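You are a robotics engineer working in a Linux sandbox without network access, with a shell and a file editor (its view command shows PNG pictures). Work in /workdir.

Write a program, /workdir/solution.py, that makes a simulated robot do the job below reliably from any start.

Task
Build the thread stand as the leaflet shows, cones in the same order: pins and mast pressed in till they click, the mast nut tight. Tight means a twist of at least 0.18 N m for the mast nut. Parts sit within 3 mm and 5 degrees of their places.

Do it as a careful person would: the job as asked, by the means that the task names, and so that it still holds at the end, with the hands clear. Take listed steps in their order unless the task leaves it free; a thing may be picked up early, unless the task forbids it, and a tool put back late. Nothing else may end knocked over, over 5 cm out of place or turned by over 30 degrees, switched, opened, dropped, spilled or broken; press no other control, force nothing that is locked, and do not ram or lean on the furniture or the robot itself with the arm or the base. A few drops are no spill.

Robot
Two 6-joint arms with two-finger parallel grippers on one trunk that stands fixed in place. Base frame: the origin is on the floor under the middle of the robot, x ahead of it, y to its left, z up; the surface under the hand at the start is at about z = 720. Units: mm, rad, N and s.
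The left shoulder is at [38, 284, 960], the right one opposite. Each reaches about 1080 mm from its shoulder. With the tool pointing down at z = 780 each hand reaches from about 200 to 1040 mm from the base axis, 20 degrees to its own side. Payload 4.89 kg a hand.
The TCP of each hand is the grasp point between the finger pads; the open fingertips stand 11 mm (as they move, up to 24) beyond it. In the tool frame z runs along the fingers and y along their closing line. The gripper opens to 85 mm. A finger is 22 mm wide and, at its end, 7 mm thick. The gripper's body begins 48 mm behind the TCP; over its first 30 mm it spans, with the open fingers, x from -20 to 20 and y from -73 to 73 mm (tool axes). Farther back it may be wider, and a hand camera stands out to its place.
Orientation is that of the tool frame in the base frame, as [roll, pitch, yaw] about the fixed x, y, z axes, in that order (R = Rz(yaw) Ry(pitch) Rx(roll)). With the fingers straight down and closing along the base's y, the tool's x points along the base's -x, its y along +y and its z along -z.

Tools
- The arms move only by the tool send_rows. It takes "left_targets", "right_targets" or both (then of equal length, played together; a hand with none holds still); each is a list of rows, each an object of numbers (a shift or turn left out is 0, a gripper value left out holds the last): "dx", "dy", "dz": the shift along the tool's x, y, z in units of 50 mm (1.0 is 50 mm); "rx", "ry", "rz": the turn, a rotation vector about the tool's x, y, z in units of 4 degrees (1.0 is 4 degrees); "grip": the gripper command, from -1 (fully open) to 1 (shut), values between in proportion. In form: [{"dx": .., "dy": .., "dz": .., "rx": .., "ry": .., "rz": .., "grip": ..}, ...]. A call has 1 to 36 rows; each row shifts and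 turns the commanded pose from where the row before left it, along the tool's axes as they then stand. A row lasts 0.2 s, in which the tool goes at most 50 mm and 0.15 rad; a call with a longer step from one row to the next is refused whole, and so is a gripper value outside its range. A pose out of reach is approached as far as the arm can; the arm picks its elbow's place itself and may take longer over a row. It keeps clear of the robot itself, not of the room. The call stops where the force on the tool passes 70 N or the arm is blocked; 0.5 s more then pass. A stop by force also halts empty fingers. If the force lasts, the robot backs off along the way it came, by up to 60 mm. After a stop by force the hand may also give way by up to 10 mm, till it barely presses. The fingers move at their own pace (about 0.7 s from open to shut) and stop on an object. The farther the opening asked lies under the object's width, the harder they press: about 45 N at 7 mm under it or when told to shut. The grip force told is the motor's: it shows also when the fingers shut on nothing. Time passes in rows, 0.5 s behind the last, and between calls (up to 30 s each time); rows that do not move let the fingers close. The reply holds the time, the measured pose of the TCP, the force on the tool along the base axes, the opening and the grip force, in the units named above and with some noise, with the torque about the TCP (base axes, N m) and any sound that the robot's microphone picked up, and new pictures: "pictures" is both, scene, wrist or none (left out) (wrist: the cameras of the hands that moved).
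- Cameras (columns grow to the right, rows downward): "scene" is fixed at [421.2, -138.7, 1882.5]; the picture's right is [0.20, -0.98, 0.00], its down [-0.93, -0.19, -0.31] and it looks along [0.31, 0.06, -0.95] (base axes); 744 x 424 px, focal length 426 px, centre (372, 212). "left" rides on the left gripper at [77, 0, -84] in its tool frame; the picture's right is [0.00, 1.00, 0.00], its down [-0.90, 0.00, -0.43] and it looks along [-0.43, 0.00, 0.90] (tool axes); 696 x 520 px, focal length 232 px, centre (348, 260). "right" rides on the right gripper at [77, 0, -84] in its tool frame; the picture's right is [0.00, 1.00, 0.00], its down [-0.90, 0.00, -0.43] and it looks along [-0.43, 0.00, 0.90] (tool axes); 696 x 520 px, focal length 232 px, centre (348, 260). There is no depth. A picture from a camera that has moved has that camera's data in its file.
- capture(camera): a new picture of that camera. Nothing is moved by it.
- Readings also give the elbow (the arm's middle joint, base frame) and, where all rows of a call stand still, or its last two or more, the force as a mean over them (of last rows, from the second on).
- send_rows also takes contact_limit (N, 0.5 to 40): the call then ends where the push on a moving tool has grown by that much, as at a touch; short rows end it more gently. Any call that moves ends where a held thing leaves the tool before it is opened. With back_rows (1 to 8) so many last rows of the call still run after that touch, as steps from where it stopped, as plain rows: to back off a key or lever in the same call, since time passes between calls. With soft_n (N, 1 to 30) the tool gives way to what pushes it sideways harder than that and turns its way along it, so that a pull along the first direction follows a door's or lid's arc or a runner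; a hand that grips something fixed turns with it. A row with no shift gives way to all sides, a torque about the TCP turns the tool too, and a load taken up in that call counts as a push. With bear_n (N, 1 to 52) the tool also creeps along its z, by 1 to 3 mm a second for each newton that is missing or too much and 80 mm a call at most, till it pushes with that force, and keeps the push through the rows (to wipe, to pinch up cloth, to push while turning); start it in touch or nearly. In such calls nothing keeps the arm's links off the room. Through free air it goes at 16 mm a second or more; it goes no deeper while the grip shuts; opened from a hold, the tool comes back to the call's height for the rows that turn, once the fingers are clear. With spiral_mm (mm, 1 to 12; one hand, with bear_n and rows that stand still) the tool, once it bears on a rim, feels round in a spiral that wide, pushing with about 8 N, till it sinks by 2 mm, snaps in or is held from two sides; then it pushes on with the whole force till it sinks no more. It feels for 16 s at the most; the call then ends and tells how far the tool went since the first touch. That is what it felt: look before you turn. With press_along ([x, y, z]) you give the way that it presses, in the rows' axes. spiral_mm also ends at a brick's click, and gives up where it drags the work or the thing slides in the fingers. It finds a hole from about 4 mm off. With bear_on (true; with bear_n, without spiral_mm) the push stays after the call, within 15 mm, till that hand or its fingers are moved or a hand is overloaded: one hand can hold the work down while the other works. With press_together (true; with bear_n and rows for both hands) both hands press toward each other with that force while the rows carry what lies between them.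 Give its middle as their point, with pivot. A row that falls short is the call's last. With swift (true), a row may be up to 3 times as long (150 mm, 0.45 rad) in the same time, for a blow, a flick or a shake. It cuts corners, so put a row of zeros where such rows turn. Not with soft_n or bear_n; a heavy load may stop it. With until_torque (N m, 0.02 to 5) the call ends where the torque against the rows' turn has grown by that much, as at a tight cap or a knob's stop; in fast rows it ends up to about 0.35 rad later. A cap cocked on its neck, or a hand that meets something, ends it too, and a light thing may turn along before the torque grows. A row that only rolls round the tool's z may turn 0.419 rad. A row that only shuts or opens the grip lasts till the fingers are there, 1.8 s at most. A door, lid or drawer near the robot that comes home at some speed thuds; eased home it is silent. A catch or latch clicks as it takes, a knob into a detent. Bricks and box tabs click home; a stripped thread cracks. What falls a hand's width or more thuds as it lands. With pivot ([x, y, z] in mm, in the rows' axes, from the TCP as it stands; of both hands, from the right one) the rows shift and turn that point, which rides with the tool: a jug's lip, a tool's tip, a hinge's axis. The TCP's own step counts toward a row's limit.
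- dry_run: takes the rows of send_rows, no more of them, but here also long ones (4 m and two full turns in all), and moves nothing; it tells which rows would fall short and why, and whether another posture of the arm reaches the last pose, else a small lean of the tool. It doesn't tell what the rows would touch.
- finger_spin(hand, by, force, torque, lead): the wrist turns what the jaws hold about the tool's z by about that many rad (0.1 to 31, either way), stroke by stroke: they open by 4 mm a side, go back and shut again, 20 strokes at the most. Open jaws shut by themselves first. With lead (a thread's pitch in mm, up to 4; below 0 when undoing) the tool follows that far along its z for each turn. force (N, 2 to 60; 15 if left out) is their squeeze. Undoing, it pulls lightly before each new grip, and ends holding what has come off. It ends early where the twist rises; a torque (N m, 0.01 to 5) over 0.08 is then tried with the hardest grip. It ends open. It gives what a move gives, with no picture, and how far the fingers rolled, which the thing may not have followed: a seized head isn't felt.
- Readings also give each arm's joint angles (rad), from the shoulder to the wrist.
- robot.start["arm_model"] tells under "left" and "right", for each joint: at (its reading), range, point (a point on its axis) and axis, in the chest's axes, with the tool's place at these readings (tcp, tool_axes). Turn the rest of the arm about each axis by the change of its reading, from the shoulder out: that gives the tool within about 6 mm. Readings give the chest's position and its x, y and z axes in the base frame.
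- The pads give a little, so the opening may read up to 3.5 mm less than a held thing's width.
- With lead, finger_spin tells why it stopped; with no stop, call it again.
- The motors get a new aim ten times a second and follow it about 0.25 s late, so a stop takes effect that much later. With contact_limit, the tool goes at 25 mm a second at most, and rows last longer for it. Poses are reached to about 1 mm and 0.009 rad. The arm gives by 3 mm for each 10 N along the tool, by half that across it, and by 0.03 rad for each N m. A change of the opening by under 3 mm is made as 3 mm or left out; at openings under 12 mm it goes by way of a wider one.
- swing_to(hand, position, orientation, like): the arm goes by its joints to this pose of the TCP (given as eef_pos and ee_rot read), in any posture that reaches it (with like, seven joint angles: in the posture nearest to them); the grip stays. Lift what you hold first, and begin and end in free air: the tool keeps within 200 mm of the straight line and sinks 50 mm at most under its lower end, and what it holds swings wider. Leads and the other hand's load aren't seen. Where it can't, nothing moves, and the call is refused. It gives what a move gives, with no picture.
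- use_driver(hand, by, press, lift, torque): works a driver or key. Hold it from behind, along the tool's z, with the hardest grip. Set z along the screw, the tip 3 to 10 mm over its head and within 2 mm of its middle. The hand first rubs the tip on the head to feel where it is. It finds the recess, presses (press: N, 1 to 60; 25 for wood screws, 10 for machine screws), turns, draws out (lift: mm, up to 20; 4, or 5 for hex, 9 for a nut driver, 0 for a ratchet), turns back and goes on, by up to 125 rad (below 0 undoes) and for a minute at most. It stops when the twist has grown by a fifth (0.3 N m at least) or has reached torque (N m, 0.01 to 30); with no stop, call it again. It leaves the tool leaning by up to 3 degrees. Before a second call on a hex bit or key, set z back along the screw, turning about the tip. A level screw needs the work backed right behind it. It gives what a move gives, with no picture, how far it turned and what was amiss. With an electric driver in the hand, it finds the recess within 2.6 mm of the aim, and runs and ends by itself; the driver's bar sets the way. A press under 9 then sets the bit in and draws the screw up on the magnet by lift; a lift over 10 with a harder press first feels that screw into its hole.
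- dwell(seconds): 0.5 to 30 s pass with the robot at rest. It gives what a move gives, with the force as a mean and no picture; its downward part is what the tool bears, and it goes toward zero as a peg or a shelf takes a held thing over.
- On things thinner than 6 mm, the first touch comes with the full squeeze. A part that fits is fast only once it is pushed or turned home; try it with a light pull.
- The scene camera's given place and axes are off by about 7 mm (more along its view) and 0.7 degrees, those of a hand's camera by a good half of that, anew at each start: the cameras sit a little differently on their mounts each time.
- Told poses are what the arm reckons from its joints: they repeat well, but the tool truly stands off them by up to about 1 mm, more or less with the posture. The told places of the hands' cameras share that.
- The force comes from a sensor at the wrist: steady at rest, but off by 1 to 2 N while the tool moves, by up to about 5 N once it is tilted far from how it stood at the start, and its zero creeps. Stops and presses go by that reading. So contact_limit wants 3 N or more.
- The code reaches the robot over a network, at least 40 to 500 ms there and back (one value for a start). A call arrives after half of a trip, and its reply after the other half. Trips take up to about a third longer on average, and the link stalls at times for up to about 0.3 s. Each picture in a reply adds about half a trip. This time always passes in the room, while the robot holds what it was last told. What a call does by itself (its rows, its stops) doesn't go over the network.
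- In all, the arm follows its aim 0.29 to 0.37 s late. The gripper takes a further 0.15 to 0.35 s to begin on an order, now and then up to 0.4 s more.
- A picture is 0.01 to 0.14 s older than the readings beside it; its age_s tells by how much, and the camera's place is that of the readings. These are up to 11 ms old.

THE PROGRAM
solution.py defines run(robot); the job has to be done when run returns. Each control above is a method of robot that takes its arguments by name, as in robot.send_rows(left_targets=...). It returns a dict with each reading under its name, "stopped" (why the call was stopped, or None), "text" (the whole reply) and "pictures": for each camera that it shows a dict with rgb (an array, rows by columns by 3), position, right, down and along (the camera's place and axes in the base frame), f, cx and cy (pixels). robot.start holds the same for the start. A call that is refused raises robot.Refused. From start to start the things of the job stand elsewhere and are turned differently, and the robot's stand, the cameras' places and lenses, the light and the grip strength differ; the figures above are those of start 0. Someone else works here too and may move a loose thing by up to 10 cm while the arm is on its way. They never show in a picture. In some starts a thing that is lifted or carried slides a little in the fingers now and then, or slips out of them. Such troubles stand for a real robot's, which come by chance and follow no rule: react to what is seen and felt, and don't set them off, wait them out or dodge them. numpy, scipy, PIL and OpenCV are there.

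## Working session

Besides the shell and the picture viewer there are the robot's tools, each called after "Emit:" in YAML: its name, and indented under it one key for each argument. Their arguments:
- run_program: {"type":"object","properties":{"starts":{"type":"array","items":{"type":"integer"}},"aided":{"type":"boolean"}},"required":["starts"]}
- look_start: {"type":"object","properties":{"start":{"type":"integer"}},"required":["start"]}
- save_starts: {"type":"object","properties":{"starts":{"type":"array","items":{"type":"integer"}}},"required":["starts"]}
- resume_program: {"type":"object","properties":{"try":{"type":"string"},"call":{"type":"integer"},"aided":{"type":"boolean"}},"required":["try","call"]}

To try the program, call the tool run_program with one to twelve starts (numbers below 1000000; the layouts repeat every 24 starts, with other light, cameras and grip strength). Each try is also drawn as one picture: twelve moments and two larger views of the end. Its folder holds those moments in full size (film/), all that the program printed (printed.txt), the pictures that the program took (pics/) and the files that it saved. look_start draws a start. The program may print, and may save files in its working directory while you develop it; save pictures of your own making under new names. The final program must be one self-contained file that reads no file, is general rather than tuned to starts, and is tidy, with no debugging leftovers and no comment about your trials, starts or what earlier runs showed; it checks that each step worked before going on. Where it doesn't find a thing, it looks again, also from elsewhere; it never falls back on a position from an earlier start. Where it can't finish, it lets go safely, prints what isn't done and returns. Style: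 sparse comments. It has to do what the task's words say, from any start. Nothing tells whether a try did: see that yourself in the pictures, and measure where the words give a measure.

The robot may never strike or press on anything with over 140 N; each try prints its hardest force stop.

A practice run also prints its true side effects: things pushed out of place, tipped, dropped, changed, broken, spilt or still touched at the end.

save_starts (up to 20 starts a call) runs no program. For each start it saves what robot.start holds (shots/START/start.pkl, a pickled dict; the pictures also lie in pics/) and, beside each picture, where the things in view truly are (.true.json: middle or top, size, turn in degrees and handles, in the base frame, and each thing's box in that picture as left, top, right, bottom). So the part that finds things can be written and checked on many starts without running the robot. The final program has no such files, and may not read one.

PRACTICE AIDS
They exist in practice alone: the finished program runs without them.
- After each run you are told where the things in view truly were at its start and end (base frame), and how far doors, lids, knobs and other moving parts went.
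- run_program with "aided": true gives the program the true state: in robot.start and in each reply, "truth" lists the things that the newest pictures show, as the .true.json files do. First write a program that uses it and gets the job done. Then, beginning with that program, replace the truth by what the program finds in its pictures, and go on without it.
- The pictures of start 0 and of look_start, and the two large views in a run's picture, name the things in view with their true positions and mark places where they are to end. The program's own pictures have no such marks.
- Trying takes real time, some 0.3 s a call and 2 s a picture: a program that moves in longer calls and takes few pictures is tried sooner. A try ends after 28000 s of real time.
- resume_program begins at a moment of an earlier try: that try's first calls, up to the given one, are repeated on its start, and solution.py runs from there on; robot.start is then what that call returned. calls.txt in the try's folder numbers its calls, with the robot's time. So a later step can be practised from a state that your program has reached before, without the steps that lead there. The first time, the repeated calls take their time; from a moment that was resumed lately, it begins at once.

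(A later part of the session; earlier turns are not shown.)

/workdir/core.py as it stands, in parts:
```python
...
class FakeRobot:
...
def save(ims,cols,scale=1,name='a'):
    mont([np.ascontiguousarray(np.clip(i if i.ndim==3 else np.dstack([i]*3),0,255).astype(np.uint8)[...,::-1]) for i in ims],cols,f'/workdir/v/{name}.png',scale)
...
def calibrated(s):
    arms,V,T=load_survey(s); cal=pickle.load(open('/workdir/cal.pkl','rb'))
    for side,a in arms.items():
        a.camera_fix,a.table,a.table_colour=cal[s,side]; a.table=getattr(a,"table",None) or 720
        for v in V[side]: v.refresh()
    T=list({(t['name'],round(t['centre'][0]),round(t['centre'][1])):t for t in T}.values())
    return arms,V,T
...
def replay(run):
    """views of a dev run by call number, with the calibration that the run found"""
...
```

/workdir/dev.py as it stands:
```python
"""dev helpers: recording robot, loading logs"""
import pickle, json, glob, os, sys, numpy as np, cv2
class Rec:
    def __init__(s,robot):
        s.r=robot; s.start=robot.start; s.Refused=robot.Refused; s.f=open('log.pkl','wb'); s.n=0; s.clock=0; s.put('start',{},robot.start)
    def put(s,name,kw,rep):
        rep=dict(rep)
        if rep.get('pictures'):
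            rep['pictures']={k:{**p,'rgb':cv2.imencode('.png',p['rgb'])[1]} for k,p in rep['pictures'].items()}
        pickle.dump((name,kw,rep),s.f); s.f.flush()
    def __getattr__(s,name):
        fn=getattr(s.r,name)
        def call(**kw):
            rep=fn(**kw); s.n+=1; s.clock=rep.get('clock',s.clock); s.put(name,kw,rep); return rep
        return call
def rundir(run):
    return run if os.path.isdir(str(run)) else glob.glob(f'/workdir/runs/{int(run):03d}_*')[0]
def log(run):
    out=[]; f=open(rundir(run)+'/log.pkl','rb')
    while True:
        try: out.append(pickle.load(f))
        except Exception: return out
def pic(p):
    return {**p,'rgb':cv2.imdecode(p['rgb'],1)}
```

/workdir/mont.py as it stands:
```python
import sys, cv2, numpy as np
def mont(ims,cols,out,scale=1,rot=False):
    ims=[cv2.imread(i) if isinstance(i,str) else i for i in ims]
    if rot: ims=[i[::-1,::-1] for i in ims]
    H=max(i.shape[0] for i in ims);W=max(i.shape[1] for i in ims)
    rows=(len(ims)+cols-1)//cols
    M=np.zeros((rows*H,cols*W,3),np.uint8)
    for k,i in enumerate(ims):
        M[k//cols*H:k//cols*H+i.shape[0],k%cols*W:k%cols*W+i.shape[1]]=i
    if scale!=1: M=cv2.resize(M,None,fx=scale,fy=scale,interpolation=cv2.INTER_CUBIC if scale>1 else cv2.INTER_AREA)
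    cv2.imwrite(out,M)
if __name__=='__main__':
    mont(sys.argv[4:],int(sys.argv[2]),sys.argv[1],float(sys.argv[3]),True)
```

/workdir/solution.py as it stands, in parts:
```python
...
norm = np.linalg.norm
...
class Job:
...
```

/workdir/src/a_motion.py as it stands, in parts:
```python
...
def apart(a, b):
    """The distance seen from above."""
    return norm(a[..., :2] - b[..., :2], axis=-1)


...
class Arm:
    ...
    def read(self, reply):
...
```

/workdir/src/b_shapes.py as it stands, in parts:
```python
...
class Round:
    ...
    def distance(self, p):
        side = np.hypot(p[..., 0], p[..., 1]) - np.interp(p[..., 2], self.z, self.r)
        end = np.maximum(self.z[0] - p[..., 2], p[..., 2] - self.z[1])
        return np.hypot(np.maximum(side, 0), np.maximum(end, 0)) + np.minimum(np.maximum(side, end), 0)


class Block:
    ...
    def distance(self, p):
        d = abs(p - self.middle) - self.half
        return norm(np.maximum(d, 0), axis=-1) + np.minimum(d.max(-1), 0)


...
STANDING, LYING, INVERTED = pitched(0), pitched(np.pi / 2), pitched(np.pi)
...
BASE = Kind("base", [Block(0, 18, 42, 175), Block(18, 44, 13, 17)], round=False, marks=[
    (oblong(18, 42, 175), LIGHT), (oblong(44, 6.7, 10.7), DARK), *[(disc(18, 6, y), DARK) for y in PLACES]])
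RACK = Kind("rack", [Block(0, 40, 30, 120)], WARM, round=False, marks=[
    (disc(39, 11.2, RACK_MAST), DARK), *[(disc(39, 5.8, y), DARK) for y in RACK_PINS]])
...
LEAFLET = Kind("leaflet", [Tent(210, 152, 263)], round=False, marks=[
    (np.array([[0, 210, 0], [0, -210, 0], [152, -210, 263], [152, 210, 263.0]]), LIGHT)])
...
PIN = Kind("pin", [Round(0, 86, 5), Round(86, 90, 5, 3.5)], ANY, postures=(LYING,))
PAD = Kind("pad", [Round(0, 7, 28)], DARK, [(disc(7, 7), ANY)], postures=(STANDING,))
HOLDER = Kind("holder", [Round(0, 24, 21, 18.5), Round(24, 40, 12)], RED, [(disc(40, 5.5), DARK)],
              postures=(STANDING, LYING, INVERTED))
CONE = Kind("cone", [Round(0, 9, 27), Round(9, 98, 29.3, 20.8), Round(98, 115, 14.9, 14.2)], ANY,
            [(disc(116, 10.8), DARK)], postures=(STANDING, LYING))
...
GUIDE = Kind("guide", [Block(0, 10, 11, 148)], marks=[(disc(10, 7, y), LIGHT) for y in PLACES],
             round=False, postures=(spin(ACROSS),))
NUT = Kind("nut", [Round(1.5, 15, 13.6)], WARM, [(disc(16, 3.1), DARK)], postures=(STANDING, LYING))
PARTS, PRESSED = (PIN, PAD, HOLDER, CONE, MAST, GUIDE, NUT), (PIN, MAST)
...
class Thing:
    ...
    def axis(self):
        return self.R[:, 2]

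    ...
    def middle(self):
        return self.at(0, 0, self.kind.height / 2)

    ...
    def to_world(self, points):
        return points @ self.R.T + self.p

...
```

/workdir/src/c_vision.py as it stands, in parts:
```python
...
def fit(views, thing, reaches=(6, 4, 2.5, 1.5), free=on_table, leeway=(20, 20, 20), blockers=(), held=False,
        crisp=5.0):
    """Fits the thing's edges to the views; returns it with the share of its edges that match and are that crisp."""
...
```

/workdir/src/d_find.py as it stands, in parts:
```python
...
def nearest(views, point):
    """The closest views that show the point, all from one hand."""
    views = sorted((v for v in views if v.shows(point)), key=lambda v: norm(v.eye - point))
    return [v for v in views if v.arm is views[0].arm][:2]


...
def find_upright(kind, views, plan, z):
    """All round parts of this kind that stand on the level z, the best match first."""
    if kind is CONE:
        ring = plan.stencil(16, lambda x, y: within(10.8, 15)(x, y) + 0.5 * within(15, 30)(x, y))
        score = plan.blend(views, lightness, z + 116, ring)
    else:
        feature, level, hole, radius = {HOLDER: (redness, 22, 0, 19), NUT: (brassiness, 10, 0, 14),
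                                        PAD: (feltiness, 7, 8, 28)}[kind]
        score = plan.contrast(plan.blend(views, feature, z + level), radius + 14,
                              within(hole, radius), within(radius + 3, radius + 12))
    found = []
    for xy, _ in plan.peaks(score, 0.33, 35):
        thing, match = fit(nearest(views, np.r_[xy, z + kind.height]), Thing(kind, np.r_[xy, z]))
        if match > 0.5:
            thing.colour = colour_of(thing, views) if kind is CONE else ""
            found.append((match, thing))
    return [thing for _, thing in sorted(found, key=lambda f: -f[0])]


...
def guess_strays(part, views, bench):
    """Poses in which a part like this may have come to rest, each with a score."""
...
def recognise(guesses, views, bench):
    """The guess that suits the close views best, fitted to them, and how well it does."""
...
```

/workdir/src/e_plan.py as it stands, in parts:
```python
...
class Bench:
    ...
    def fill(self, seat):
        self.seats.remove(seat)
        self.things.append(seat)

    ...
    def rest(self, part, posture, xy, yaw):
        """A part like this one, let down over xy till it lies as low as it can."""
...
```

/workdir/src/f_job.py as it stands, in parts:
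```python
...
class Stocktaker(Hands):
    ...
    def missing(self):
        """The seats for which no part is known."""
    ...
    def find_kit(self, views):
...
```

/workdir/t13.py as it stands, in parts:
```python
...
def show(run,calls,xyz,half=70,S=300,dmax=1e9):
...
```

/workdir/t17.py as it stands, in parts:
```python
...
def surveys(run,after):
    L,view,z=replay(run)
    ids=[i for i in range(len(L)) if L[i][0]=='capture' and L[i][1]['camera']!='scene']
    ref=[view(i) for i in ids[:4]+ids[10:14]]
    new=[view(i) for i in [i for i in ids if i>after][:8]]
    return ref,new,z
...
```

```bash
cd /workdir && sed -n 330,620p src/f_job.py
```

```text
        return [self.look_from(way.arm, way.q) for way in ways if way.cost < np.inf]

    def adopt(self, part):
        """A part that only needs to lie on its seat may stay if it is found there."""
        for seat in self.bench.seats:
            if str(seat) == str(part) and part.kind in (PAD, HOLDER, CONE, GUIDE) and mismatch(part, seat) < 4:
                return self.bench.fill(seat)
        self.bench.things.append(part)
        self.strays.append(part)


class Job(Stocktaker):
    def __init__(self, robot):
        super().__init__(robot)
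        self.doubt = False
        self.attempts = 0  # at mounting the part in hand
        self.prepared_for = None

    def seats_for(self, kind):
        return [seat for seat in self.bench.seats if seat.kind is kind]

    # ---- mounting

    def approach(self, way):
        """Brings the load just over its seat, aiming at what it has to go on or in."""
        arm, seat, yaw = way.arm, way.part, way.q[3]
        fitting = SEATS[seat.kind]
        down = self.travel(arm, holding(arm, seat, yaw, fitting.hover))
        if len(down) > 1:
            self.locate(seat, self.look(arm))
        side = arm.R[:, 1] * np.sign(arm.R[:, 1] @ (arm.shoulder - arm.p))
        aside = 45 * side * (seat.kind in (HOLDER, GUIDE))
        self.move(arm, *down[:-1], moved(holding(arm, seat, yaw, fitting.hover), aside))
        view = self.look(arm)
        self.locate(seat, view)
        place = Thing(seat.kind, seat.p + heading(yaw) * (0, 1.5, -1.5)[self.attempts - 1], seat.R)
        if seat.kind in BENEATH:
            kind, level = BENEATH[seat.kind]
            expected = Thing(kind, seat.p + UP * (level - fitting.level), seat.R)
            found, match = fit([view], expected, (5, 3, 2, 1.5), leeway=(3, 3, 1))
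            note("under", expected, found.p - expected.p, match)  #DEV
            if match > 0.55 and apart(found.p, expected.p) < 5:
                place.p = place.p + found.p - expected.p
        self.move(arm, holding(arm, place, yaw, fitting.hover))
        arm.idle_force = arm.force
        if not self.move(arm, holding(arm, place, yaw, fitting.entry + 5), contact_limit=5):
            arm.settle(place.p, arm.held.p)

    def insert(self, arm, seat):
        """Lets the load down. A pin or the mast may have slid in the fingers, so for them the click counts."""
        fitting, pressed = SEATS[seat.kind], seat.kind in PRESSED
        felt = False
        for again in (False, True):
            caught = self.lower(arm, seat) < fitting.caught or felt and pressed
            if pressed:
                self.push(arm, 20 if caught else 14)
            if caught or pressed and arm.clicked:
                return
            if not again:
                felt = self.feel_in(arm)
        height = arm.load().p[2] - seat.p[2]
        self.move(arm, moved(arm.aim, UP * (fitting.hover - height)))
        raise Trouble(f"the {seat} stuck {height:.0f} mm over its place")

    def press(self, seat):
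        """Presses a pin or the mast home with shut fingertips; returns whether it is home."""
        top, ways = seat.at(0, 0, seat.kind.height), []
        for arm in self.arms:
            yaws = arm.bearing(top) + np.radians(np.arange(-180, 181, 12))
            q = np.array([np.r_[top + UP * fingertip(0), yaw, 0] for yaw in yaws])
            others = self.bench.having([t for t in self.bench.things if apart(t.p, top) > 6 or t.kind is BASE])
            cost = others.rate(arm, np.stack([q, moved(q, 20 * UP)]), 0)
            ways.append(Way(cost.min(), arm, q=q[cost.argmin()]))
        way = cheapest(ways)
        if way.cost == np.inf:
            return False
        arm = way.arm
        self.go(arm, moved(way.q, 20 * UP))
        arm.jaws(0)
        arm.settle(top)
        arm.clicked = False
        touched = self.move(arm, moved(arm.aim, -25 * UP), contact_limit=5)
        if touched:
            self.push(arm, 36)
            self.push(arm, 12)
        home = touched and (arm.clicked or abs(arm.p[2] - way.q[2]) < 1.2)
        self.move(arm, moved(way.q, 20 * UP))
        return home

    def screw(self, arm, way, most, **options):
        """Turns the nut till the twist rises; returns how far the fingers rolled and why they stopped."""
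        rolled, stopped = 0.0, None
        while not stopped and rolled < most:
            reply = arm.read(self.robot.finger_spin(hand=arm.side, by=12 * way, force=20, lead=float(way), **options))
            rolled, stopped = rolled + max(abs(reply["fingers rolled"]), 1), reply["stopped"]
            note("spin", arm.p, arm.q[3], rolled, stopped, reply.get("heard"))  #DEV
        arm.sync()
        return rolled, str(stopped)

    def tighten(self, arm):
        """Returns whether the nut ran down its whole thread and came tight; if not, it is undone."""
        arm.held = None
        rolled, stopped = self.screw(arm, 1, 70, torque=NUT_TORQUE)
        tight = rolled > 25 and "rose to the torque" in stopped
        if not tight:
            self.screw(arm, -1, 44)
        return tight

    def mount(self, arm):
        bench, kind = self.bench, arm.held.kind
        seats = [seat for seat in self.seats_for(bench.seats[0].kind) if str(seat) == str(arm.held)]
        way = cheapest(w for seat in seats for w in bench.ways(arm, seat, [arm.hold], True))
        self.attempts += 1
        if way.cost == np.inf or self.attempts > 3:
            return self.get_rid(arm)
        seat = way.part
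        bench.failed.append(way.q)
        try:
            self.approach(way)
            self.insert(arm, seat)
        except Trouble:
            if not (kind in PRESSED and arm.clicked):
                raise
        bench.failed.pop()
        home = self.tighten(arm) if kind is NUT else arm.clicked
        standing = Thing(kind, seat.p, seat.R, seat.colour, self.base)
        bench.things.append(standing)
        self.release(arm, seat)
        if kind in PRESSED:
            home = home or self.press(seat)
        elif kind is not NUT:
            bench.things.remove(standing)
            found, match = fit([self.look(arm)], seat, (4, 2.5, 1.5))
            note("verify", seat, found.p - seat.p, wrap(found.yaw - seat.yaw) * 100, match)  #DEV
            home = match > 0.45 and apart(found.p, seat.p) < 4.5
        if not home:
            raise Trouble(f"the {seat} is not home")
        bench.things = [thing for thing in bench.things if thing is not standing]
        bench.fill(seat)

    # ---- making room and reach

    def get_rid(self, arm):
        spots = self.bench.free_spots(arm.load(), self.views)
        way = cheapest(w for spot in spots for w in self.bench.ways(arm, spot, [arm.hold], True))
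        if way.cost == np.inf:
            raise Trouble(f"there is no room to put the {arm.held} down")
        self.put_down(way)

    def set_aside(self, part, later, worth=np.inf):
        """Moves a part to a free spot from which it can be taken to its seat later, if that costs less than worth."""
        later, options = later.having([t for t in later.things if t is not part]), []
        for spot in self.bench.free_spots(part, self.views):
            there = self.bench.transfer(self.arms, [part], [spot])
            if total_cost(there) < np.inf:
                onward = total_cost(later.transfer(self.arms, [spot], self.seats_for(part.kind)))
                if onward < worth:
                    options.append((total_cost(there) + onward + 8 * needs_standing(spot), there))
        if options:
            cost, (take, give) = min(options, key=lambda option: option[0])
            note("aside", part, give.part.p, cost, take.arm.side, take.q, give.q)  #DEV
            self.pick(take)
            self.attempts = 0
            self.put_down(give)
        return bool(options)

    def draw_base_near(self):
        """Slides the base a little if no hand could stand upright over the mast."""
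        base, bench = self.base, self.bench
        others = [t for t in bench.things if t is not base and t.on is not base]
        rim = base.to_world(BASE.skin)

        def stretch(shift):
            top = base.p + shift + UP * 294
            return min(arm.links(np.r_[top, arm.bearing(top), 0])["stretch"] for arm in self.arms)

        if stretch(0) < MAX_STRETCH - 1.5:
            return False
        shifts = sorted((np.array([x, y, 0]) for x in range(-120, 1, 4) for y in range(-120, 121, 4)), key=norm)
        shift = next((s for s in shifts
                      if stretch(s) < MAX_STRETCH - 8 and min(t.distance(rim + s).min() for t in others) > 6), None)
        way = cheapest(w for arm in self.arms for w in bench.ways(arm, base, holds_for(BASE)))
        note("drag", shift, way.cost)  #DEV
        if shift is None or way.cost == np.inf:
            return False
        arm = way.arm
        self.grasp(way)
        self.move(arm, moved(arm.aim, shift * (1 + 2 / norm(shift))), step=6)
        self.move(arm, arm.q)
        arm.jaws(44)
        self.move(arm, backed_off(arm.aim, 70))
        bench.put(base, Thing(BASE, base.p + shift, base.R))
        self.doubt = True
        return True

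    def clear_ahead(self, kind):
        """Moves a part now if it would be hard to get at once the stand is built up."""
        bench = self.bench
        before = [seat for seat in bench.seats if PARTS.index(seat.kind) < PARTS.index(kind)]
        later = bench.having([t for t in bench.things if t.mounted or all(t.kind is not s.kind for s in before)] + before)
        for part in bench.loose(kind) if before else ():
            cost = total_cost(later.transfer(self.arms, [part], self.seats_for(kind)))
            if cost > 9:
                return self.set_aside(part, later, cost - 4)
        return False

    # ---- deciding

    def next_part(self):
        bench, kind = self.bench, self.bench.seats[0].kind
        for seat in self.missing():
            if seat.kind is kind:
                raise Trouble(f"the {seat} was not found")
        if self.prepared_for is not kind:
            if self.draw_base_near() or self.clear_ahead(GUIDE) or self.clear_ahead(NUT):
                return
            self.prepared_for = kind
        parts = [part for part in bench.loose(kind) if part in self.strays][:1] or bench.loose(kind)
        take, give = bench.transfer(self.arms, parts, self.seats_for(kind))
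        note("====", kind.name, take.cost, give.cost, take.arm and take.arm.side, take.q, give.q)  #DEV
        part = take.part or parts[0]
        if (take.part is None or needs_standing(part)) and self.set_aside(part, bench):
            return
        if take.part is None:
            raise Trouble(f"the {part} is out of reach")
        self.pick(take)
        self.attempts = 0

    def step(self):
        for arm in self.arms:
            if arm.table is None:
                return self.check_camera(arm)
            if arm.held:
                return self.mount(arm)
        if not self.stock:
            self.take_stock()
        elif self.doubt:
            self.review()
        else:
            return self.next_part()
        self.doubt = False

    def build(self):
        """Works till the stand is built or nothing helps any more; returns what last went wrong."""
        idle, trouble = 0, None
        while self.bench.seats and idle < PATIENCE:
            left = len(self.bench.seats)
            try:
                self.step()
            except Trouble as caught:
                note("TROUBLE", caught)  #DEV
                trouble, self.doubt = caught, True
            if len(self.bench.seats) < left:
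                idle, self.doubt = 0, False
            else:
                idle += 1
        return trouble

    def let_go(self):
        for arm in self.arms:
            try:
                if arm.held:
                    self.get_rid(arm)
                self.park(arm)
            except Trouble as trouble:
                print(f"The {arm.side} hand could not withdraw: {trouble}.")


def run(robot):
    robot = dev.Rec(robot)  #DEV
    global REC; REC = robot  #DEV
    job = Job(robot)
    trouble = job.build()
    job.let_go()
    if job.bench.seats:
        print(f"Not finished: {trouble}. Still to mount: {', '.join(map(str, job.bench.seats))}.")
        robot.capture(camera="scene")  #DEV
```

```bash
cd /workdir && cat t8.py t11.py t12.py t13.py t17.py; ls runs | tail -30
```

```text
from core import *
import sys
from multiprocessing import Pool
W=pickle.load(open('worlds.pkl','rb'))
start=dev.log(11)[0][2]
def job(i):
    w=W[i]; j=Job(FakeRobot(start)); b=j.bench; T=lambda k,n:[Thing(k,p.copy(),R,c) for p,R,c in w[n]]
    b.z=w['base'][0][0][2]; b.put(j.base,T(BASE,'base')[0])
    b.things=[j.base]+T(RACK,'rack')+T(LEAFLET,'leaflet')+T(GUIDE,'guide')+T(PAD,'pad')[:4]+T(HOLDER,'holder')[:4]+T(NUT,'nut')[:1]
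    leaf=b.one(LEAFLET); b.wall=1115; g=b.one(GUIDE)
    b.things+=[c for c in T(CONE,'cone') if leaf.distance(c.p)>20][:4]+pad_board(b.all(PAD),b.z)
    b.things+=[Thing(CRADLE,g.at(0,0,-18),g.R)]+[Thing(TRESTLE,g.at(0,y,-18),g.R) for y in (-82,82)]
    r=b.one(RACK); b.things+=j.rack_places(PIN,r)+j.rack_places(MAST,r)
    arms,V,_=calibrated(24+i); j.views=V['left'][:4]+V['right'][:4]; j.stock=[1]
    return j
def sim(i):
    j=job(i); b=j.bench; out=[]; t0=time.time(); gaps=[]
    def at(arm,q): arm.q=q.copy(); arm.aim=q.copy(); arm.p=q[:3].copy(); arm.R=tool_axes(q)
    def route(arm,goal,w):
        a,d,gap=b.route(arm,goal,w); gaps.append(gap); at(arm,goal)
        if gap<5: out.append(f'GAP{gap:.0f}')
    def pick(way):
        arm=way.arm; 
        for o in j.arms:
            if o is not arm and o.aim[2]<1050: route(o,j.station(o,HOME),o.width)
        arm.width=way.hold[0].opening; route(arm,backed_off(way.q,70),arm.width); at(arm,way.q); arm.width=way.hold[0].width
        arm.held,arm.hold=as_held(way.part,way.hold[0],arm),way.hold; b.things.remove(way.part); at(arm,moved(way.q,UP*b.rise(way.part))); j.c=way.cost
    def put(way,h):
        arm=way.arm; route(arm,holding(arm,way.part,way.q[3],h),arm.width); q=holding(arm,way.part,way.q[3],0); arm.held=None; arm.width+=12; at(arm,withdrawn(q,b.way_out(way.part)))
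    def put_down(way): put(way,20); b.things.append(way.part); out.append(f'[{way.part.kind.name}>{way.part.p[:2].round()} {j.c+way.cost:.0f}]')
    def mount(arm):
        way=cheapest(w for s in b.seats if str(s)==str(arm.held) for w in b.ways(arm,s,[arm.hold],True))
        put(way,SEATS[way.part.kind].hover); b.fill(way.part); out.append(f'{way.part.kind.name[:2]}{arm.side[0]}{np.degrees(way.q[4]):.0f}/{j.c+way.cost:.0f}')
    j.pick,j.put_down,j.mount=pick,put_down,mount
    j.grasp=lambda way:out.append('DRAG'); j.move=lambda *a,**k:None; j.review=lambda:None
    for a in j.arms: a.table=720; a.jaws=lambda w:None; at(a,j.station(a,HOME))
    for m in j.missing(): b.seats.remove(m); out.append(f'no {m}')
    try:
        for n in range(60):
            if b.seats: j.step()
    except Trouble as t: out.append(str(t))
    return f'{i:2d} '+' '.join(out)+f' {time.time()-t0:.0f}s gap{min(gaps):.0f}'
if __name__=='__main__':
    ids=[int(a) for a in sys.argv[1:]] or range(24)
    with Pool(8) as p:
        for l in p.imap(sim,ids): print(l,flush=True)
import sys,glob,dev,numpy as np
from scipy.spatial.transform import Rotation
np.set_printoptions(suppress=True,precision=1,linewidth=200)
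L=dev.log(glob.glob(f'/workdir/runs/{sys.argv[1]}')[0]); lo,hi=int(sys.argv[2]),int(sys.argv[3])
for i in range(lo,hi+1):
    name,kw,rep=L[i]
    if name=='capture':
        tr=[(t['name'],np.array(t['centre']),t.get('tilt')) for t in rep.get('truth',[]) if any(w in t['name'] for w in sys.argv[4:])]
        print(i,'capture',kw['camera'],tr); continue
    side='left' if 'left_targets' in kw or kw.get('hand')=='left' else 'right'
    rows=kw.get(side+'_targets',[]); R=Rotation.from_euler('xyz',rep[side+'_ee_rot']).as_matrix()
    print(i,name,side,len(rows),{k:v for k,v in kw.items() if 'targets' not in k and k!='press_along'},np.array(rep[side+'_eef_pos']),'yaw %.2f tilt %.2f'%(np.arctan2(-R[0,1],R[1,1]),np.arctan2(-R[2,0],-R[2,2])),'F',np.array(rep[side+'_ft_force']),'w',rep[side+'_grip_width'],rep[side+'_gripper_force'],(rep['stopped'] or '')[20:80],[l for l in rep['text'].split('\n') if 'heard' in l])
import sys,glob,dev,re,numpy as np
from scipy.spatial.transform import Rotation
np.set_printoptions(suppress=True,precision=1,linewidth=200)
for d in sorted(glob.glob(f'/workdir/runs/{sys.argv[1]}*')):
    L=dev.log(d); notes=[l.split() for l in open(d+'/notes.txt')]
    print('==',d)
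    for n in notes:
        if len(n)<3 or n[2]!='grasp': continue
        i=int(n[0]); side='left' if 'left' in n else 'right'; name=n[n.index(side)-1]
        out=[]; ref=None; sq=[]; rep0=L[i][2]; last=rep0
        for j in range(i+1,min(i+14,len(L))):
            nm,kw,rep=L[j]
            if nm!='capture':
                if side+'_targets' not in kw: continue
                if any('grip' in r for r in kw[side+'_targets']): break
                last=rep; sq.append((rep[side+'_grip_width'],rep[side+'_gripper_force'])); continue
            if kw['camera']!=side: continue
            p=np.array(last[side+'_eef_pos']); R=Rotation.from_euler('xyz',last[side+'_ee_rot']).as_matrix()
            c=[t for t in rep.get('truth',[]) if name in t['name']]
            if not c: continue
            t=min(c,key=lambda t:np.linalg.norm(np.array(t['centre'])-p)); loc=R.T@(np.array(t['centre'])-p)
            if np.linalg.norm(loc)>120: continue
            if ref is None: ref=loc
            out.append((loc-ref,t.get('tilt')))
        big=any(np.linalg.norm(o[0])>2.2 or (o[1] or 0)>2 for o in out); sq=np.array(sq).reshape(-1,2)
        odd=len(sq) and (sq[:,1].min()<0.7*rep0[side+'_gripper_force'] or abs(sq[:,0]-rep0[side+'_grip_width']).max()>1)
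        if big or odd: print(i,name,side,'hold',rep0[side+'_grip_width'],rep0[side+'_gripper_force'],[(o[0].round(1).tolist(),o[1]) for o in out[1:]],sq.tolist() if odd else '')
from core import *
def show(run,calls,xyz,half=70,S=300,dmax=1e9):
    L,view,z=replay(run); ims=[]
    for i in calls:
        if i>=len(L) or L[i][0]!='capture' or L[i][1]['camera']=='scene': continue
        v=view(i)
        if not v.shows(np.array(xyz,float)) or norm(v.eye-xyz)>dmax: continue
        c=v.project(np.array(xyz,float)); h=half*v.f/norm(v.eye-xyz)
        ims.append(overlay(v,[],S,box=(*c,h),text=f'{run[-2:]} #{i} d{norm(v.eye-xyz):.0f}'))
    return ims
if __name__=='__main__':
    ims=show('017_start51',range(84,222),(831,33,743),60,480,240)[:3]+show('017_start64',range(130,260),(797,8,743),60,480,240)[:3]
    save(ims,3)
from core import *
def surveys(run,after):
    L,view,z=replay(run)
    ids=[i for i in range(len(L)) if L[i][0]=='capture' and L[i][1]['camera']!='scene']
    ref=[view(i) for i in ids[:4]+ids[10:14]]
    new=[view(i) for i in [i for i in ids if i>after][:8]]
    return ref,new,z
def change(new,ref,plan,z):
    pts=plan.level(z); tot=0; W=1e-9; out=[]
    for v in new:
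        r=min((r for r in ref if r.arm.side==v.arm.side),key=lambda r:norm(r.eye-v.eye))
        a=np.log(v.sample(v.rgb,pts)+10); b=np.log(r.sample(r.rgb,pts)+10)
        k=np.ones((3,3),np.uint8)
        d=np.maximum(a-cv2.dilate(b,k),cv2.erode(b,k)-a).clip(0).max(2)
        w=v.shows(pts)*r.shows(pts)*((v.eye[2]-z)/norm(pts-v.eye,axis=-1))**3
        tot=tot+step_up(d,0.05,0.2)*w; W=W+w
    return tot/W
if __name__=='__main__':
    ims=[]
    for run,after,h in (('017_start51',86,26),('017_start57',79,8),('017_start61',109,8),('017_start64',132,26),('017_start68',469,25),('017_start68',65,10)):
        ref,new,z=surveys(run,after); plan=Plan((780,0),(380,600),2.)
        ims.append(change(new,ref,plan,z+h)[::-1,::-1]*255)
    save(ims,2,1.25)
012_start35
012_start36
013_start37
013_start38
013_start39
013_start40
013_start41
013_start42
013_start43
013_start44
013_start45
013_start46
013_start47
014_start24
015_start24
015_start47
016_start24
016_start26
017_start49
017_start50
017_start51
017_start52
017_start53
017_start57
017_start61
017_start64
017_start66
017_start67
017_start68
017_start71
```

```bash
cd /workdir && cat > t22.py <<'EOF'
from core import *
import sys
from multiprocessing import Pool
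def one(s):
    arms,V,T=calibrated(s)
    j=Job(FakeRobot(dev.log(11)[0][2])); j.arms=list(arms.values()); views=V['left'][:4]+V['right'][:4]
    j.bench.z=np.mean([a.table for a in j.arms]); t0=time.time(); j.find_kit(views); b=j.bench
    ms=[]
    for t in b.things:
        if t.kind in PARTS+(BASE,RACK) and not t.on:
            blockers=[u for u in b.things if u.kind in PARTS and u is not t]
            ms.append((t.kind.name[:2]+t.colour[:2],fit(nearest(views,t.middle),t,blockers=blockers)[1]))
    lo={}
    for n,m in ms: lo[n]=min(lo.get(n,9),m)
    # false fits on empty table
    fs={}
    rng=np.random.default_rng(s)
    for k in (PAD,HOLDER,CONE,NUT,GUIDE,PIN):
        for _ in range(30):
            p=np.r_[rng.uniform(500,950),rng.uniform(-500,500),b.z]
            t=Thing(k,p) if k is not PIN else b.rest(Thing(PIN,p),LYING,p[:2],rng.uniform(0,3))
            if min(u.distance(t.to_world(k.skin)).min() for u in b.things)<15: continue
            fs[k.name[:2]]=max(fs.get(k.name[:2],0),fit(nearest(views,t.middle),t)[1])
    return f"{s} miss {list(map(str,j.missing()))} leaf {bool(b.one(LEAFLET))} "+' '.join(f'{n}{m:.2f}' for n,m in lo.items())+' | '+' '.join(f'{n}{m:.2f}' for n,m in fs.items())+f' {time.time()-t0:.0f}s'
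with Pool(2) as p:
    for l in p.imap(one,range(24,48)): print(l,flush=True)
EOF
OMP_NUM_THREADS=1 timeout 570 python t22.py
```

```text
24 miss [] leaf True ba0.98 ra0.99 pa0.83 ho0.90 cobl0.99 cobr0.98 coye0.95 cowh0.83 nu0.68 gu1.00 | pa0.13 ho0.06 co0.18 nu0.10 gu0.10 pi0.18 18s
25 miss [] leaf True ba0.94 ra0.98 pa0.82 ho0.88 coye0.99 cobl0.98 cobr0.93 cowh0.84 nu0.79 gu1.00 | pa0.19 ho0.15 co0.26 nu0.10 gu0.14 pi0.36 16s
26 miss [] leaf True ba0.89 ra1.00 pa0.71 ho0.88 coye0.99 cobl0.99 cobr0.94 cowh0.84 nu0.81 gu1.00 | pa0.08 ho0.07 co0.17 nu0.00 gu0.13 pi0.34 14s
27 miss [] leaf True ba0.95 ra0.93 pa0.81 ho0.85 cobl0.95 cobr0.88 coye0.86 cowh0.78 nu0.86 gu1.00 | pa0.05 ho0.21 co0.13 nu0.10 gu0.05 pi0.15 15s
28 miss [] leaf True ba0.91 ra1.00 pa0.84 ho0.78 cobr0.99 cobl0.88 coye0.87 cowh0.76 nu0.86 gu1.00 | pa0.15 ho0.04 co0.13 nu0.08 gu0.10 pi0.28 18s
29 miss [] leaf True ba0.96 ra0.96 pa0.67 ho0.91 cobl1.00 coye0.96 cobr0.93 cowh0.90 nu0.79 gu1.00 | pa0.19 ho0.05 co0.21 nu0.05 gu0.09 pi0.14 15s
30 miss [] leaf True ba0.82 ra0.77 pa0.77 ho0.90 cobl0.99 coye0.99 cobr0.95 cowh0.86 nu0.72 gu1.00 | pa0.08 ho0.07 co0.09 nu0.04 gu0.06 pi0.20 13s
31 miss [] leaf True ba0.97 ra0.86 pa0.82 ho0.92 cobl1.00 coye0.97 cobr0.94 cowh0.79 nu0.84 gu1.00 | pa0.18 ho0.11 co0.24 nu0.15 gu0.14 pi0.32 17s
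32 miss [] leaf True ba0.86 ra0.87 pa0.63 ho0.90 cobl0.98 coye0.92 cobr0.85 cowh0.83 nu0.70 gu1.00 | pa0.07 ho0.04 co0.13 nu0.06 gu0.06 pi0.18 15s
33 miss [] leaf True ba0.94 ra0.88 pa0.79 ho0.69 cobr0.97 cobl0.93 coye0.95 cowh0.87 nu0.78 gu0.99 | pa0.21 ho0.12 co0.28 nu0.16 gu0.15 pi0.48 16s
34 miss [] leaf True ba0.93 ra0.98 pa0.71 ho0.80 cobl0.92 cobr0.90 cowh0.78 coye0.78 nu0.80 gu1.00 | pa0.13 ho0.08 co0.11 nu0.16 gu0.16 pi0.16 18s
35 miss [] leaf True ba0.80 ra0.99 pa0.70 ho0.77 cobl0.85 cobr0.68 cowh0.66 coye0.67 nu0.70 gu1.00 | pa0.09 ho0.05 co0.14 nu0.10 gu0.07 pi0.22 15s
36 miss [] leaf True ba0.81 ra1.00 pa0.55 ho0.64 coye0.97 cobl0.95 cobr0.94 cowh0.92 nu0.60 gu1.00 | pa0.18 ho0.04 co0.13 nu0.00 gu0.08 pi0.43 15s
37 miss [] leaf True ba0.82 ra0.97 pa0.74 ho0.84 cobr0.93 coye0.90 cobl0.84 cowh0.80 nu0.82 gu1.00 | pa0.30 ho0.09 co0.19 nu0.10 gu0.08 pi0.10 20s
38 miss [] leaf True ba0.91 ra1.00 pa0.73 ho0.81 cobr0.95 cobl0.90 coye0.89 cowh0.83 nu0.73 gu0.99 | pa0.08 ho0.04 co0.07 nu0.08 gu0.06 pi0.19 19s
39 miss [] leaf True ba0.84 ra0.91 pa0.76 ho0.92 cobr1.00 cobl0.99 coye0.96 cowh0.90 nu0.76 gu1.00 | pa0.05 ho0.12 co0.20 nu0.06 gu0.06 pi0.13 18s
40 miss ['yellow cone'] leaf True ba0.97 ra1.00 pa0.74 ho0.79 cobl0.99 cowh0.85 cobr0.78 nu0.71 gu1.00 | pa0.06 ho0.13 co0.26 nu0.06 gu0.07 pi0.15 18s
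41 miss [] leaf True ba0.80 ra0.99 pa0.78 ho0.79 cobl0.92 cowh0.92 coye0.92 cobr0.81 nu0.79 gu1.00 | pa0.20 ho0.05 co0.21 nu0.10 gu0.15 pi0.27 17s
42 miss [] leaf True ba0.71 ra0.94 pa0.85 ho0.64 cobr0.76 cowh0.75 cobl0.73 coye0.79 nu0.84 gu0.99 | pa0.08 ho0.03 co0.22 nu0.07 gu0.06 pi0.21 17s
43 miss [] leaf True ba0.85 ra0.88 pa0.66 ho0.73 cobl0.99 cobr0.99 coye0.96 cowh0.75 nu0.52 gu1.00 | pa0.19 ho0.10 co0.28 nu0.17 gu0.12 pi0.28 18s
44 miss [] leaf True ba0.89 ra0.99 pa0.80 ho0.86 cobr0.98 coye0.98 cowh0.88 cobl0.83 nu0.78 gu1.00 | pa0.12 ho0.07 co0.17 nu0.14 gu0.13 pi0.26 19s
45 miss [] leaf True ba0.94 ra0.98 pa0.78 ho0.85 coye0.97 cobl0.93 cobr0.91 cowh0.89 nu0.81 gu1.00 | pa0.04 ho0.04 co0.15 nu0.14 gu0.07 pi0.14 17s
46 miss [] leaf True ba1.00 ra0.93 pa0.80 ho0.84 coye0.95 cobl0.94 cobr0.90 cowh0.84 nu0.79 gu1.00 | pa0.04 ho0.00 co0.21 nu0.00 gu0.05 pi0.19 16s
47 miss [] leaf True ba0.80 ra0.91 pa0.76 ho0.86 cobl0.96 coye0.93 cobr0.92 cowh0.89 nu0.76 gu1.00 | pa0.07 ho0.13 co0.24 nu0.08 gu0.07 pi0.15 19s
```

```bash
cd /workdir && sed -i 's/        if match > 0.5:\n            thing.colour/X/' src/d_find.py && python - <<'EOF'
import re
s=open('src/d_find.py').read()
s=s.replace("""        if match > 0.5:
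            thing.colour""","""        if match > 0.42:
            thing.colour""")
open('src/d_find.py','w').write(s)
EOF
cat > t23.py <<'EOF'
from core import *
from t17 import surveys
import sys
from multiprocessing import Pool
def one(a):
    run,after,kind,col=a
    L,view,z=replay(run)
    ref,new,z=surveys(run,after)
    ids=[i for i in range(len(L)) if L[i][0]=='capture' and L[i][1]['camera']!='scene' and i>after][:8]
    tr={}
    for i in ids:
        for t in L[i][2].get('truth',[]):
            if kind.name in t['name']: tr[t['name'],round(t['centre'][0]/5),round(t['centre'][1]/5)]=(np.round(t['centre']),t.get('tilt'),t.get('yaw'))
    j=Job(FakeRobot(L[0][2])); b=j.bench; b.z=z; j.find_kit(ref); j.stock=[copy.copy(t) for t in b.things]
    ref=[min((r for r in ref if r.arm.side==v.arm.side),key=lambda r:norm(r.eye-v.eye)) for v in new]
    # things now
    for t in list(b.things):
        if t.kind in PARTS and not t.on and fit(nearest(new,t.middle),t)[1]<0.25: b.things.remove(t)
    for s in list(b.seats):
        if s.kind in (PIN,PAD,HOLDER,CONE) and fit(nearest(new,s.middle),s,(3,2,1.5))[1]>0.5: b.fill(s)
    wanted=Thing(kind,np.zeros(3),colour=col)
    known=[t for t in b.things if t.kind in PARTS+(LEAFLET,)]
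    gone=[t for t in j.stock if t.kind in PARTS and not any(k.kind is t.kind and norm(k.p-t.p)<4 for k in known)]
    t0=time.time()
    news=[v.news(o,gone,known) for v,o in zip(new,ref)]
    gs=guess_strays(wanted,news,b); gs.sort(key=lambda g:-g[0])
    out=[f'{run} {after} {kind.name} {time.time()-t0:.0f}s mounted {[str(t) for t in b.things if t.mounted]}',f'  truth {list(tr.values())}']
    out.append('  '+str(list({tuple((g.middle[:2]/20).round()):(g.middle.round(),g.axis.round(2).tolist(),round(float(s),2)) for s,g in gs[::-1]}.values())[::-1][:5]))
    near=[g for _,g in gs if apart(g.middle,gs[0][1].middle)<40]
    t0=time.time(); p,m=recognise(near,nearest(new,near[0].middle),b)
    out.append(f'  rec {len(near)} {p.middle.round()} {p.axis.round(2)} {m:.2f} {time.time()-t0:.0f}s')
    return '\n'.join(out)
with Pool(2) as p:
    for l in p.imap(one,(('017_start51',86,PIN,''),('017_start57',79,PIN,''),('017_start61',109,PIN,''),('017_start64',132,PIN,''),('017_start68',65,NUT,''))): print(l,flush=True)
EOF
grep -n "LOST\|TROUBLE" runs/017_start68/notes.txt | head; OMP_NUM_THREADS=1 timeout 570 python t23.py
```

```text
7:63 t120 LOST nut [919.8 -37.5 882. ] [918.8 -46.7 909.5  -1.7  -0.7] 14.00 0.10 eard: thud stopped in row 5 (right hand): the held thing left the tool; the commanded pose is now the measured one
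8:65 t120 TROUBLE the nut slipped out of the fingers
15:103 t191 LOST nut [ 931.3 -126.   897.7] [ 929.  -129.5  927.2    1.     0.4] 14.00 0.10 1.0]] heard: thud stopped in row 6 (right hand): the held thing left the tool; the commanded pose is now the measured one
16:105 t191 TROUBLE the nut slipped out of the fingers
127:380 t619 TROUBLE the holder stuck 71 mm over its place
166:467 t764 LOST blue cone [827.7 165.4 918.8] [ 825.3  165.  1045.5   -0.1    0.2] 16.40 0.00 .0002, 1.0]] heard: thud stopped in row 15 (left hand): the held thing left the tool; the commanded pose is now the measured one
167:469 t764 TROUBLE the blue cone slipped out of the fingers
190:567 t938 TROUBLE the mast did not click
197:608 t1003 TROUBLE the base is not where it was
199:611 t1006 TROUBLE the base is not where it was
017_start51 86 pin 3s mounted ['pin', 'pin']
  truth [(array([ 938., -285.,  771.]), 0, -3.0), (array([831.,  33., 743.]), 90, 67.0), (array([ 796., -215.,  772.]), 1, 70.0)]
  [(array([832.,  30., 743.]), [-0.94, 0.34, 0.03], 0.48), (array([880.,  12., 734.]), [-0.93, 0.34, 0.17], 0.21), (array([890.,  10., 725.]), [-0.89, 0.45, 0.0], 0.16), (array([784.,  44., 743.]), [-0.97, 0.23, 0.0], 0.14), (array([796.,  46., 743.]), [-0.97, 0.23, 0.0], 0.14)]
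  rec 6 [831.  33. 743.] [-0.92  0.39  0.03] 0.88 1s
017_start57 79 pin 3s mounted ['pin', 'pin', 'pin']
  truth [(array([ 870., -196.,  771.]), 0, 3.0), (array([ 872., -241.,  771.]), 0, 3.0), (array([ 481., -600., 1045.]), 1, 56.0), (array([ 580., -442.,  725.]), 90, 100.0)]
  [(array([1118., -598.,  725.]), [0.06, 1.0, 0.0], 0.32), (array([1142., -604.,  725.]), [0.06, 1.0, 0.0], 0.32), (array([ 582., -444.,  725.]), [0.99, 0.12, 0.0], 0.43), (array([488., -16., 725.]), [-0.69, 0.73, 0.0], 0.24), (array([504., -34., 725.]), [-0.06, 1.0, 0.0], 0.21)]
  rec 4 [ 581. -445.  725.] [1.   0.07 0.  ] 0.66 0s
017_start61 109 pin 3s mounted ['pin', 'pin']
  truth [(array([ 942., -329.,  771.]), 0, -1.0), (array([ 946., -133.,  725.]), 90, -55.0), (array([ 940., -464.,  771.]), 0, -1.0), (array([ 797., -264.,  772.]), 1, 72.0)]
  [(array([ 946., -130.,  724.]), [0.84, 0.55, 0.0], 0.48), (array([ 990., -106.,  724.]), [0.94, 0.34, 0.0], 0.2), (array([1108., -716.,  724.]), [-0.69, 0.73, 0.0], 0.15), (array([1142., -748.,  724.]), [-0.77, 0.64, 0.0], 0.13), (array([ 794., -288.,  742.]), [0.69, 0.73, 0.0], 0.13)]
  rec 4 [ 946. -135.  724.] [-0.77 -0.64  0.  ] 0.79 1s
017_start64 132 pin 3s mounted ['pin', 'pin', 'pin']
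  truth [(array([786.,  -3., 743.]), 90, -142.0), (array([798.,  56., 771.]), 1, 76.0), (array([ 798., -215.,  771.]), 1, 73.0)]
  [(array([788.,  -4., 743.]), [-0.6, 0.8, 0.0], 0.63), (array([794.,  -4., 743.]), [-0.69, 0.73, 0.0], 0.47), (array([1186., -690.,  725.]), [-0.06, 1.0, 0.0], 0.33), (array([758.,  36., 743.]), [-0.6, 0.8, -0.03], 0.25), (array([824., -44., 743.]), [-0.5, 0.87, 0.0], 0.16)]
  rec 4 [786.  -3. 743.] [-0.62  0.78  0.  ] 0.93 1s
017_start68 65 nut 3s mounted ['pin', 'pin']
  truth []
  [(array([ 912., -120.,  734.]), [1.0, 0.0, 0.0], 0.27), (array([ 902., -108.,  734.]), [1.0, 0.0, 0.0], 0.14), (array([1178.,  442.,  734.]), [1.0, 0.0, 0.0], 0.13), (array([1128., -590.,  734.]), [-0.97, 0.26, 0.0], 0.13), (array([1148., -614.,  734.]), [-0.97, 0.26, 0.0], 0.13)]
  rec 26 [ 963. -128.  671.] [ 0.87 -0.4  -0.29] 0.93 1s
```

```bash
cd /workdir && cat > t24.py <<'EOF'
from t13 import *
ims=show('017_start68',range(65,104),(912,-120,728),50,300,600)
print(len(ims))
save(ims[:10],5)
EOF
python t24.py; sed -n 1,16p runs/017_start68/notes.txt | cut -c1-200
```

```text
6
52 t84 stock [('base', array([795.,  20.])), ('rack', array([ 921., -319.])), ('pin', array([ 919., -224.])), ('pin', array([ 920., -269.])), ('pin', array([ 920., -314.])), ('pin', array([ 921., -359
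52 t84 aside nut [ 625.2 -250.   720.2] 3.28
55 t108 locate nut [ 0.7 -0.5  0. ] 0.00 0.99
57 t111 locate nut [-0.3 -0.3  0. ] 0.00 0.82
60 t117 grasp nut right [917.8 -46.5 748.6  -1.7  -0.7] [ 1.4 -0.1 -1. ] 27.20 39.90 [0.1 1.4 0.2]
63 t120 stop stopped in row 5 (right hand): the held thing left the tool; the commanded pose is now the measured one [918.8 -46.7 909.5] [0.6 1.9 0.5]
63 t120 LOST nut [919.8 -37.5 882. ] [918.8 -46.7 909.5  -1.7  -0.7] 14.00 0.10 eard: thud stopped in row 5 (right hand): the held thing left the tool; the commanded pose is now the measured one
65 t120 TROUBLE the nut slipped out of the fingers
92 t159 stock [('base', array([795.,  20.])), ('rack', array([ 920., -319.])), ('pin', array([ 919., -224.])), ('pin', array([ 919., -269.])), ('pin', array([ 920., -314.])), ('pin', array([ 921., -35
92 t159 aside nut [555.2   0.  720.2] 1.59
95 t179 locate nut [ 0.2 -0.3  0. ] 0.00 0.80
97 t182 locate nut [ 0.1 -0.2  0. ] 0.00 0.84
100 t188 grasp nut right [ 928.5 -128.5  749.5    1.     0.3] [ 0.8 -0.1  0.2] 27.60 39.50 [1.  0.7 0.3]
103 t191 stop stopped in row 6 (right hand): the held thing left the tool; the commanded pose is now the measured one [ 929.  -129.5  927.2] [ 0.6  1.  -0.7]
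103 t191 LOST nut [ 931.3 -126.   897.7] [ 929.  -129.5  927.2    1.     0.4] 14.00 0.10 1.0]] heard: thud stopped in row 6 (right hand): the held thing left the tool; the commanded pose is now the me
105 t191 TROUBLE the nut slipped out of the fingers
```

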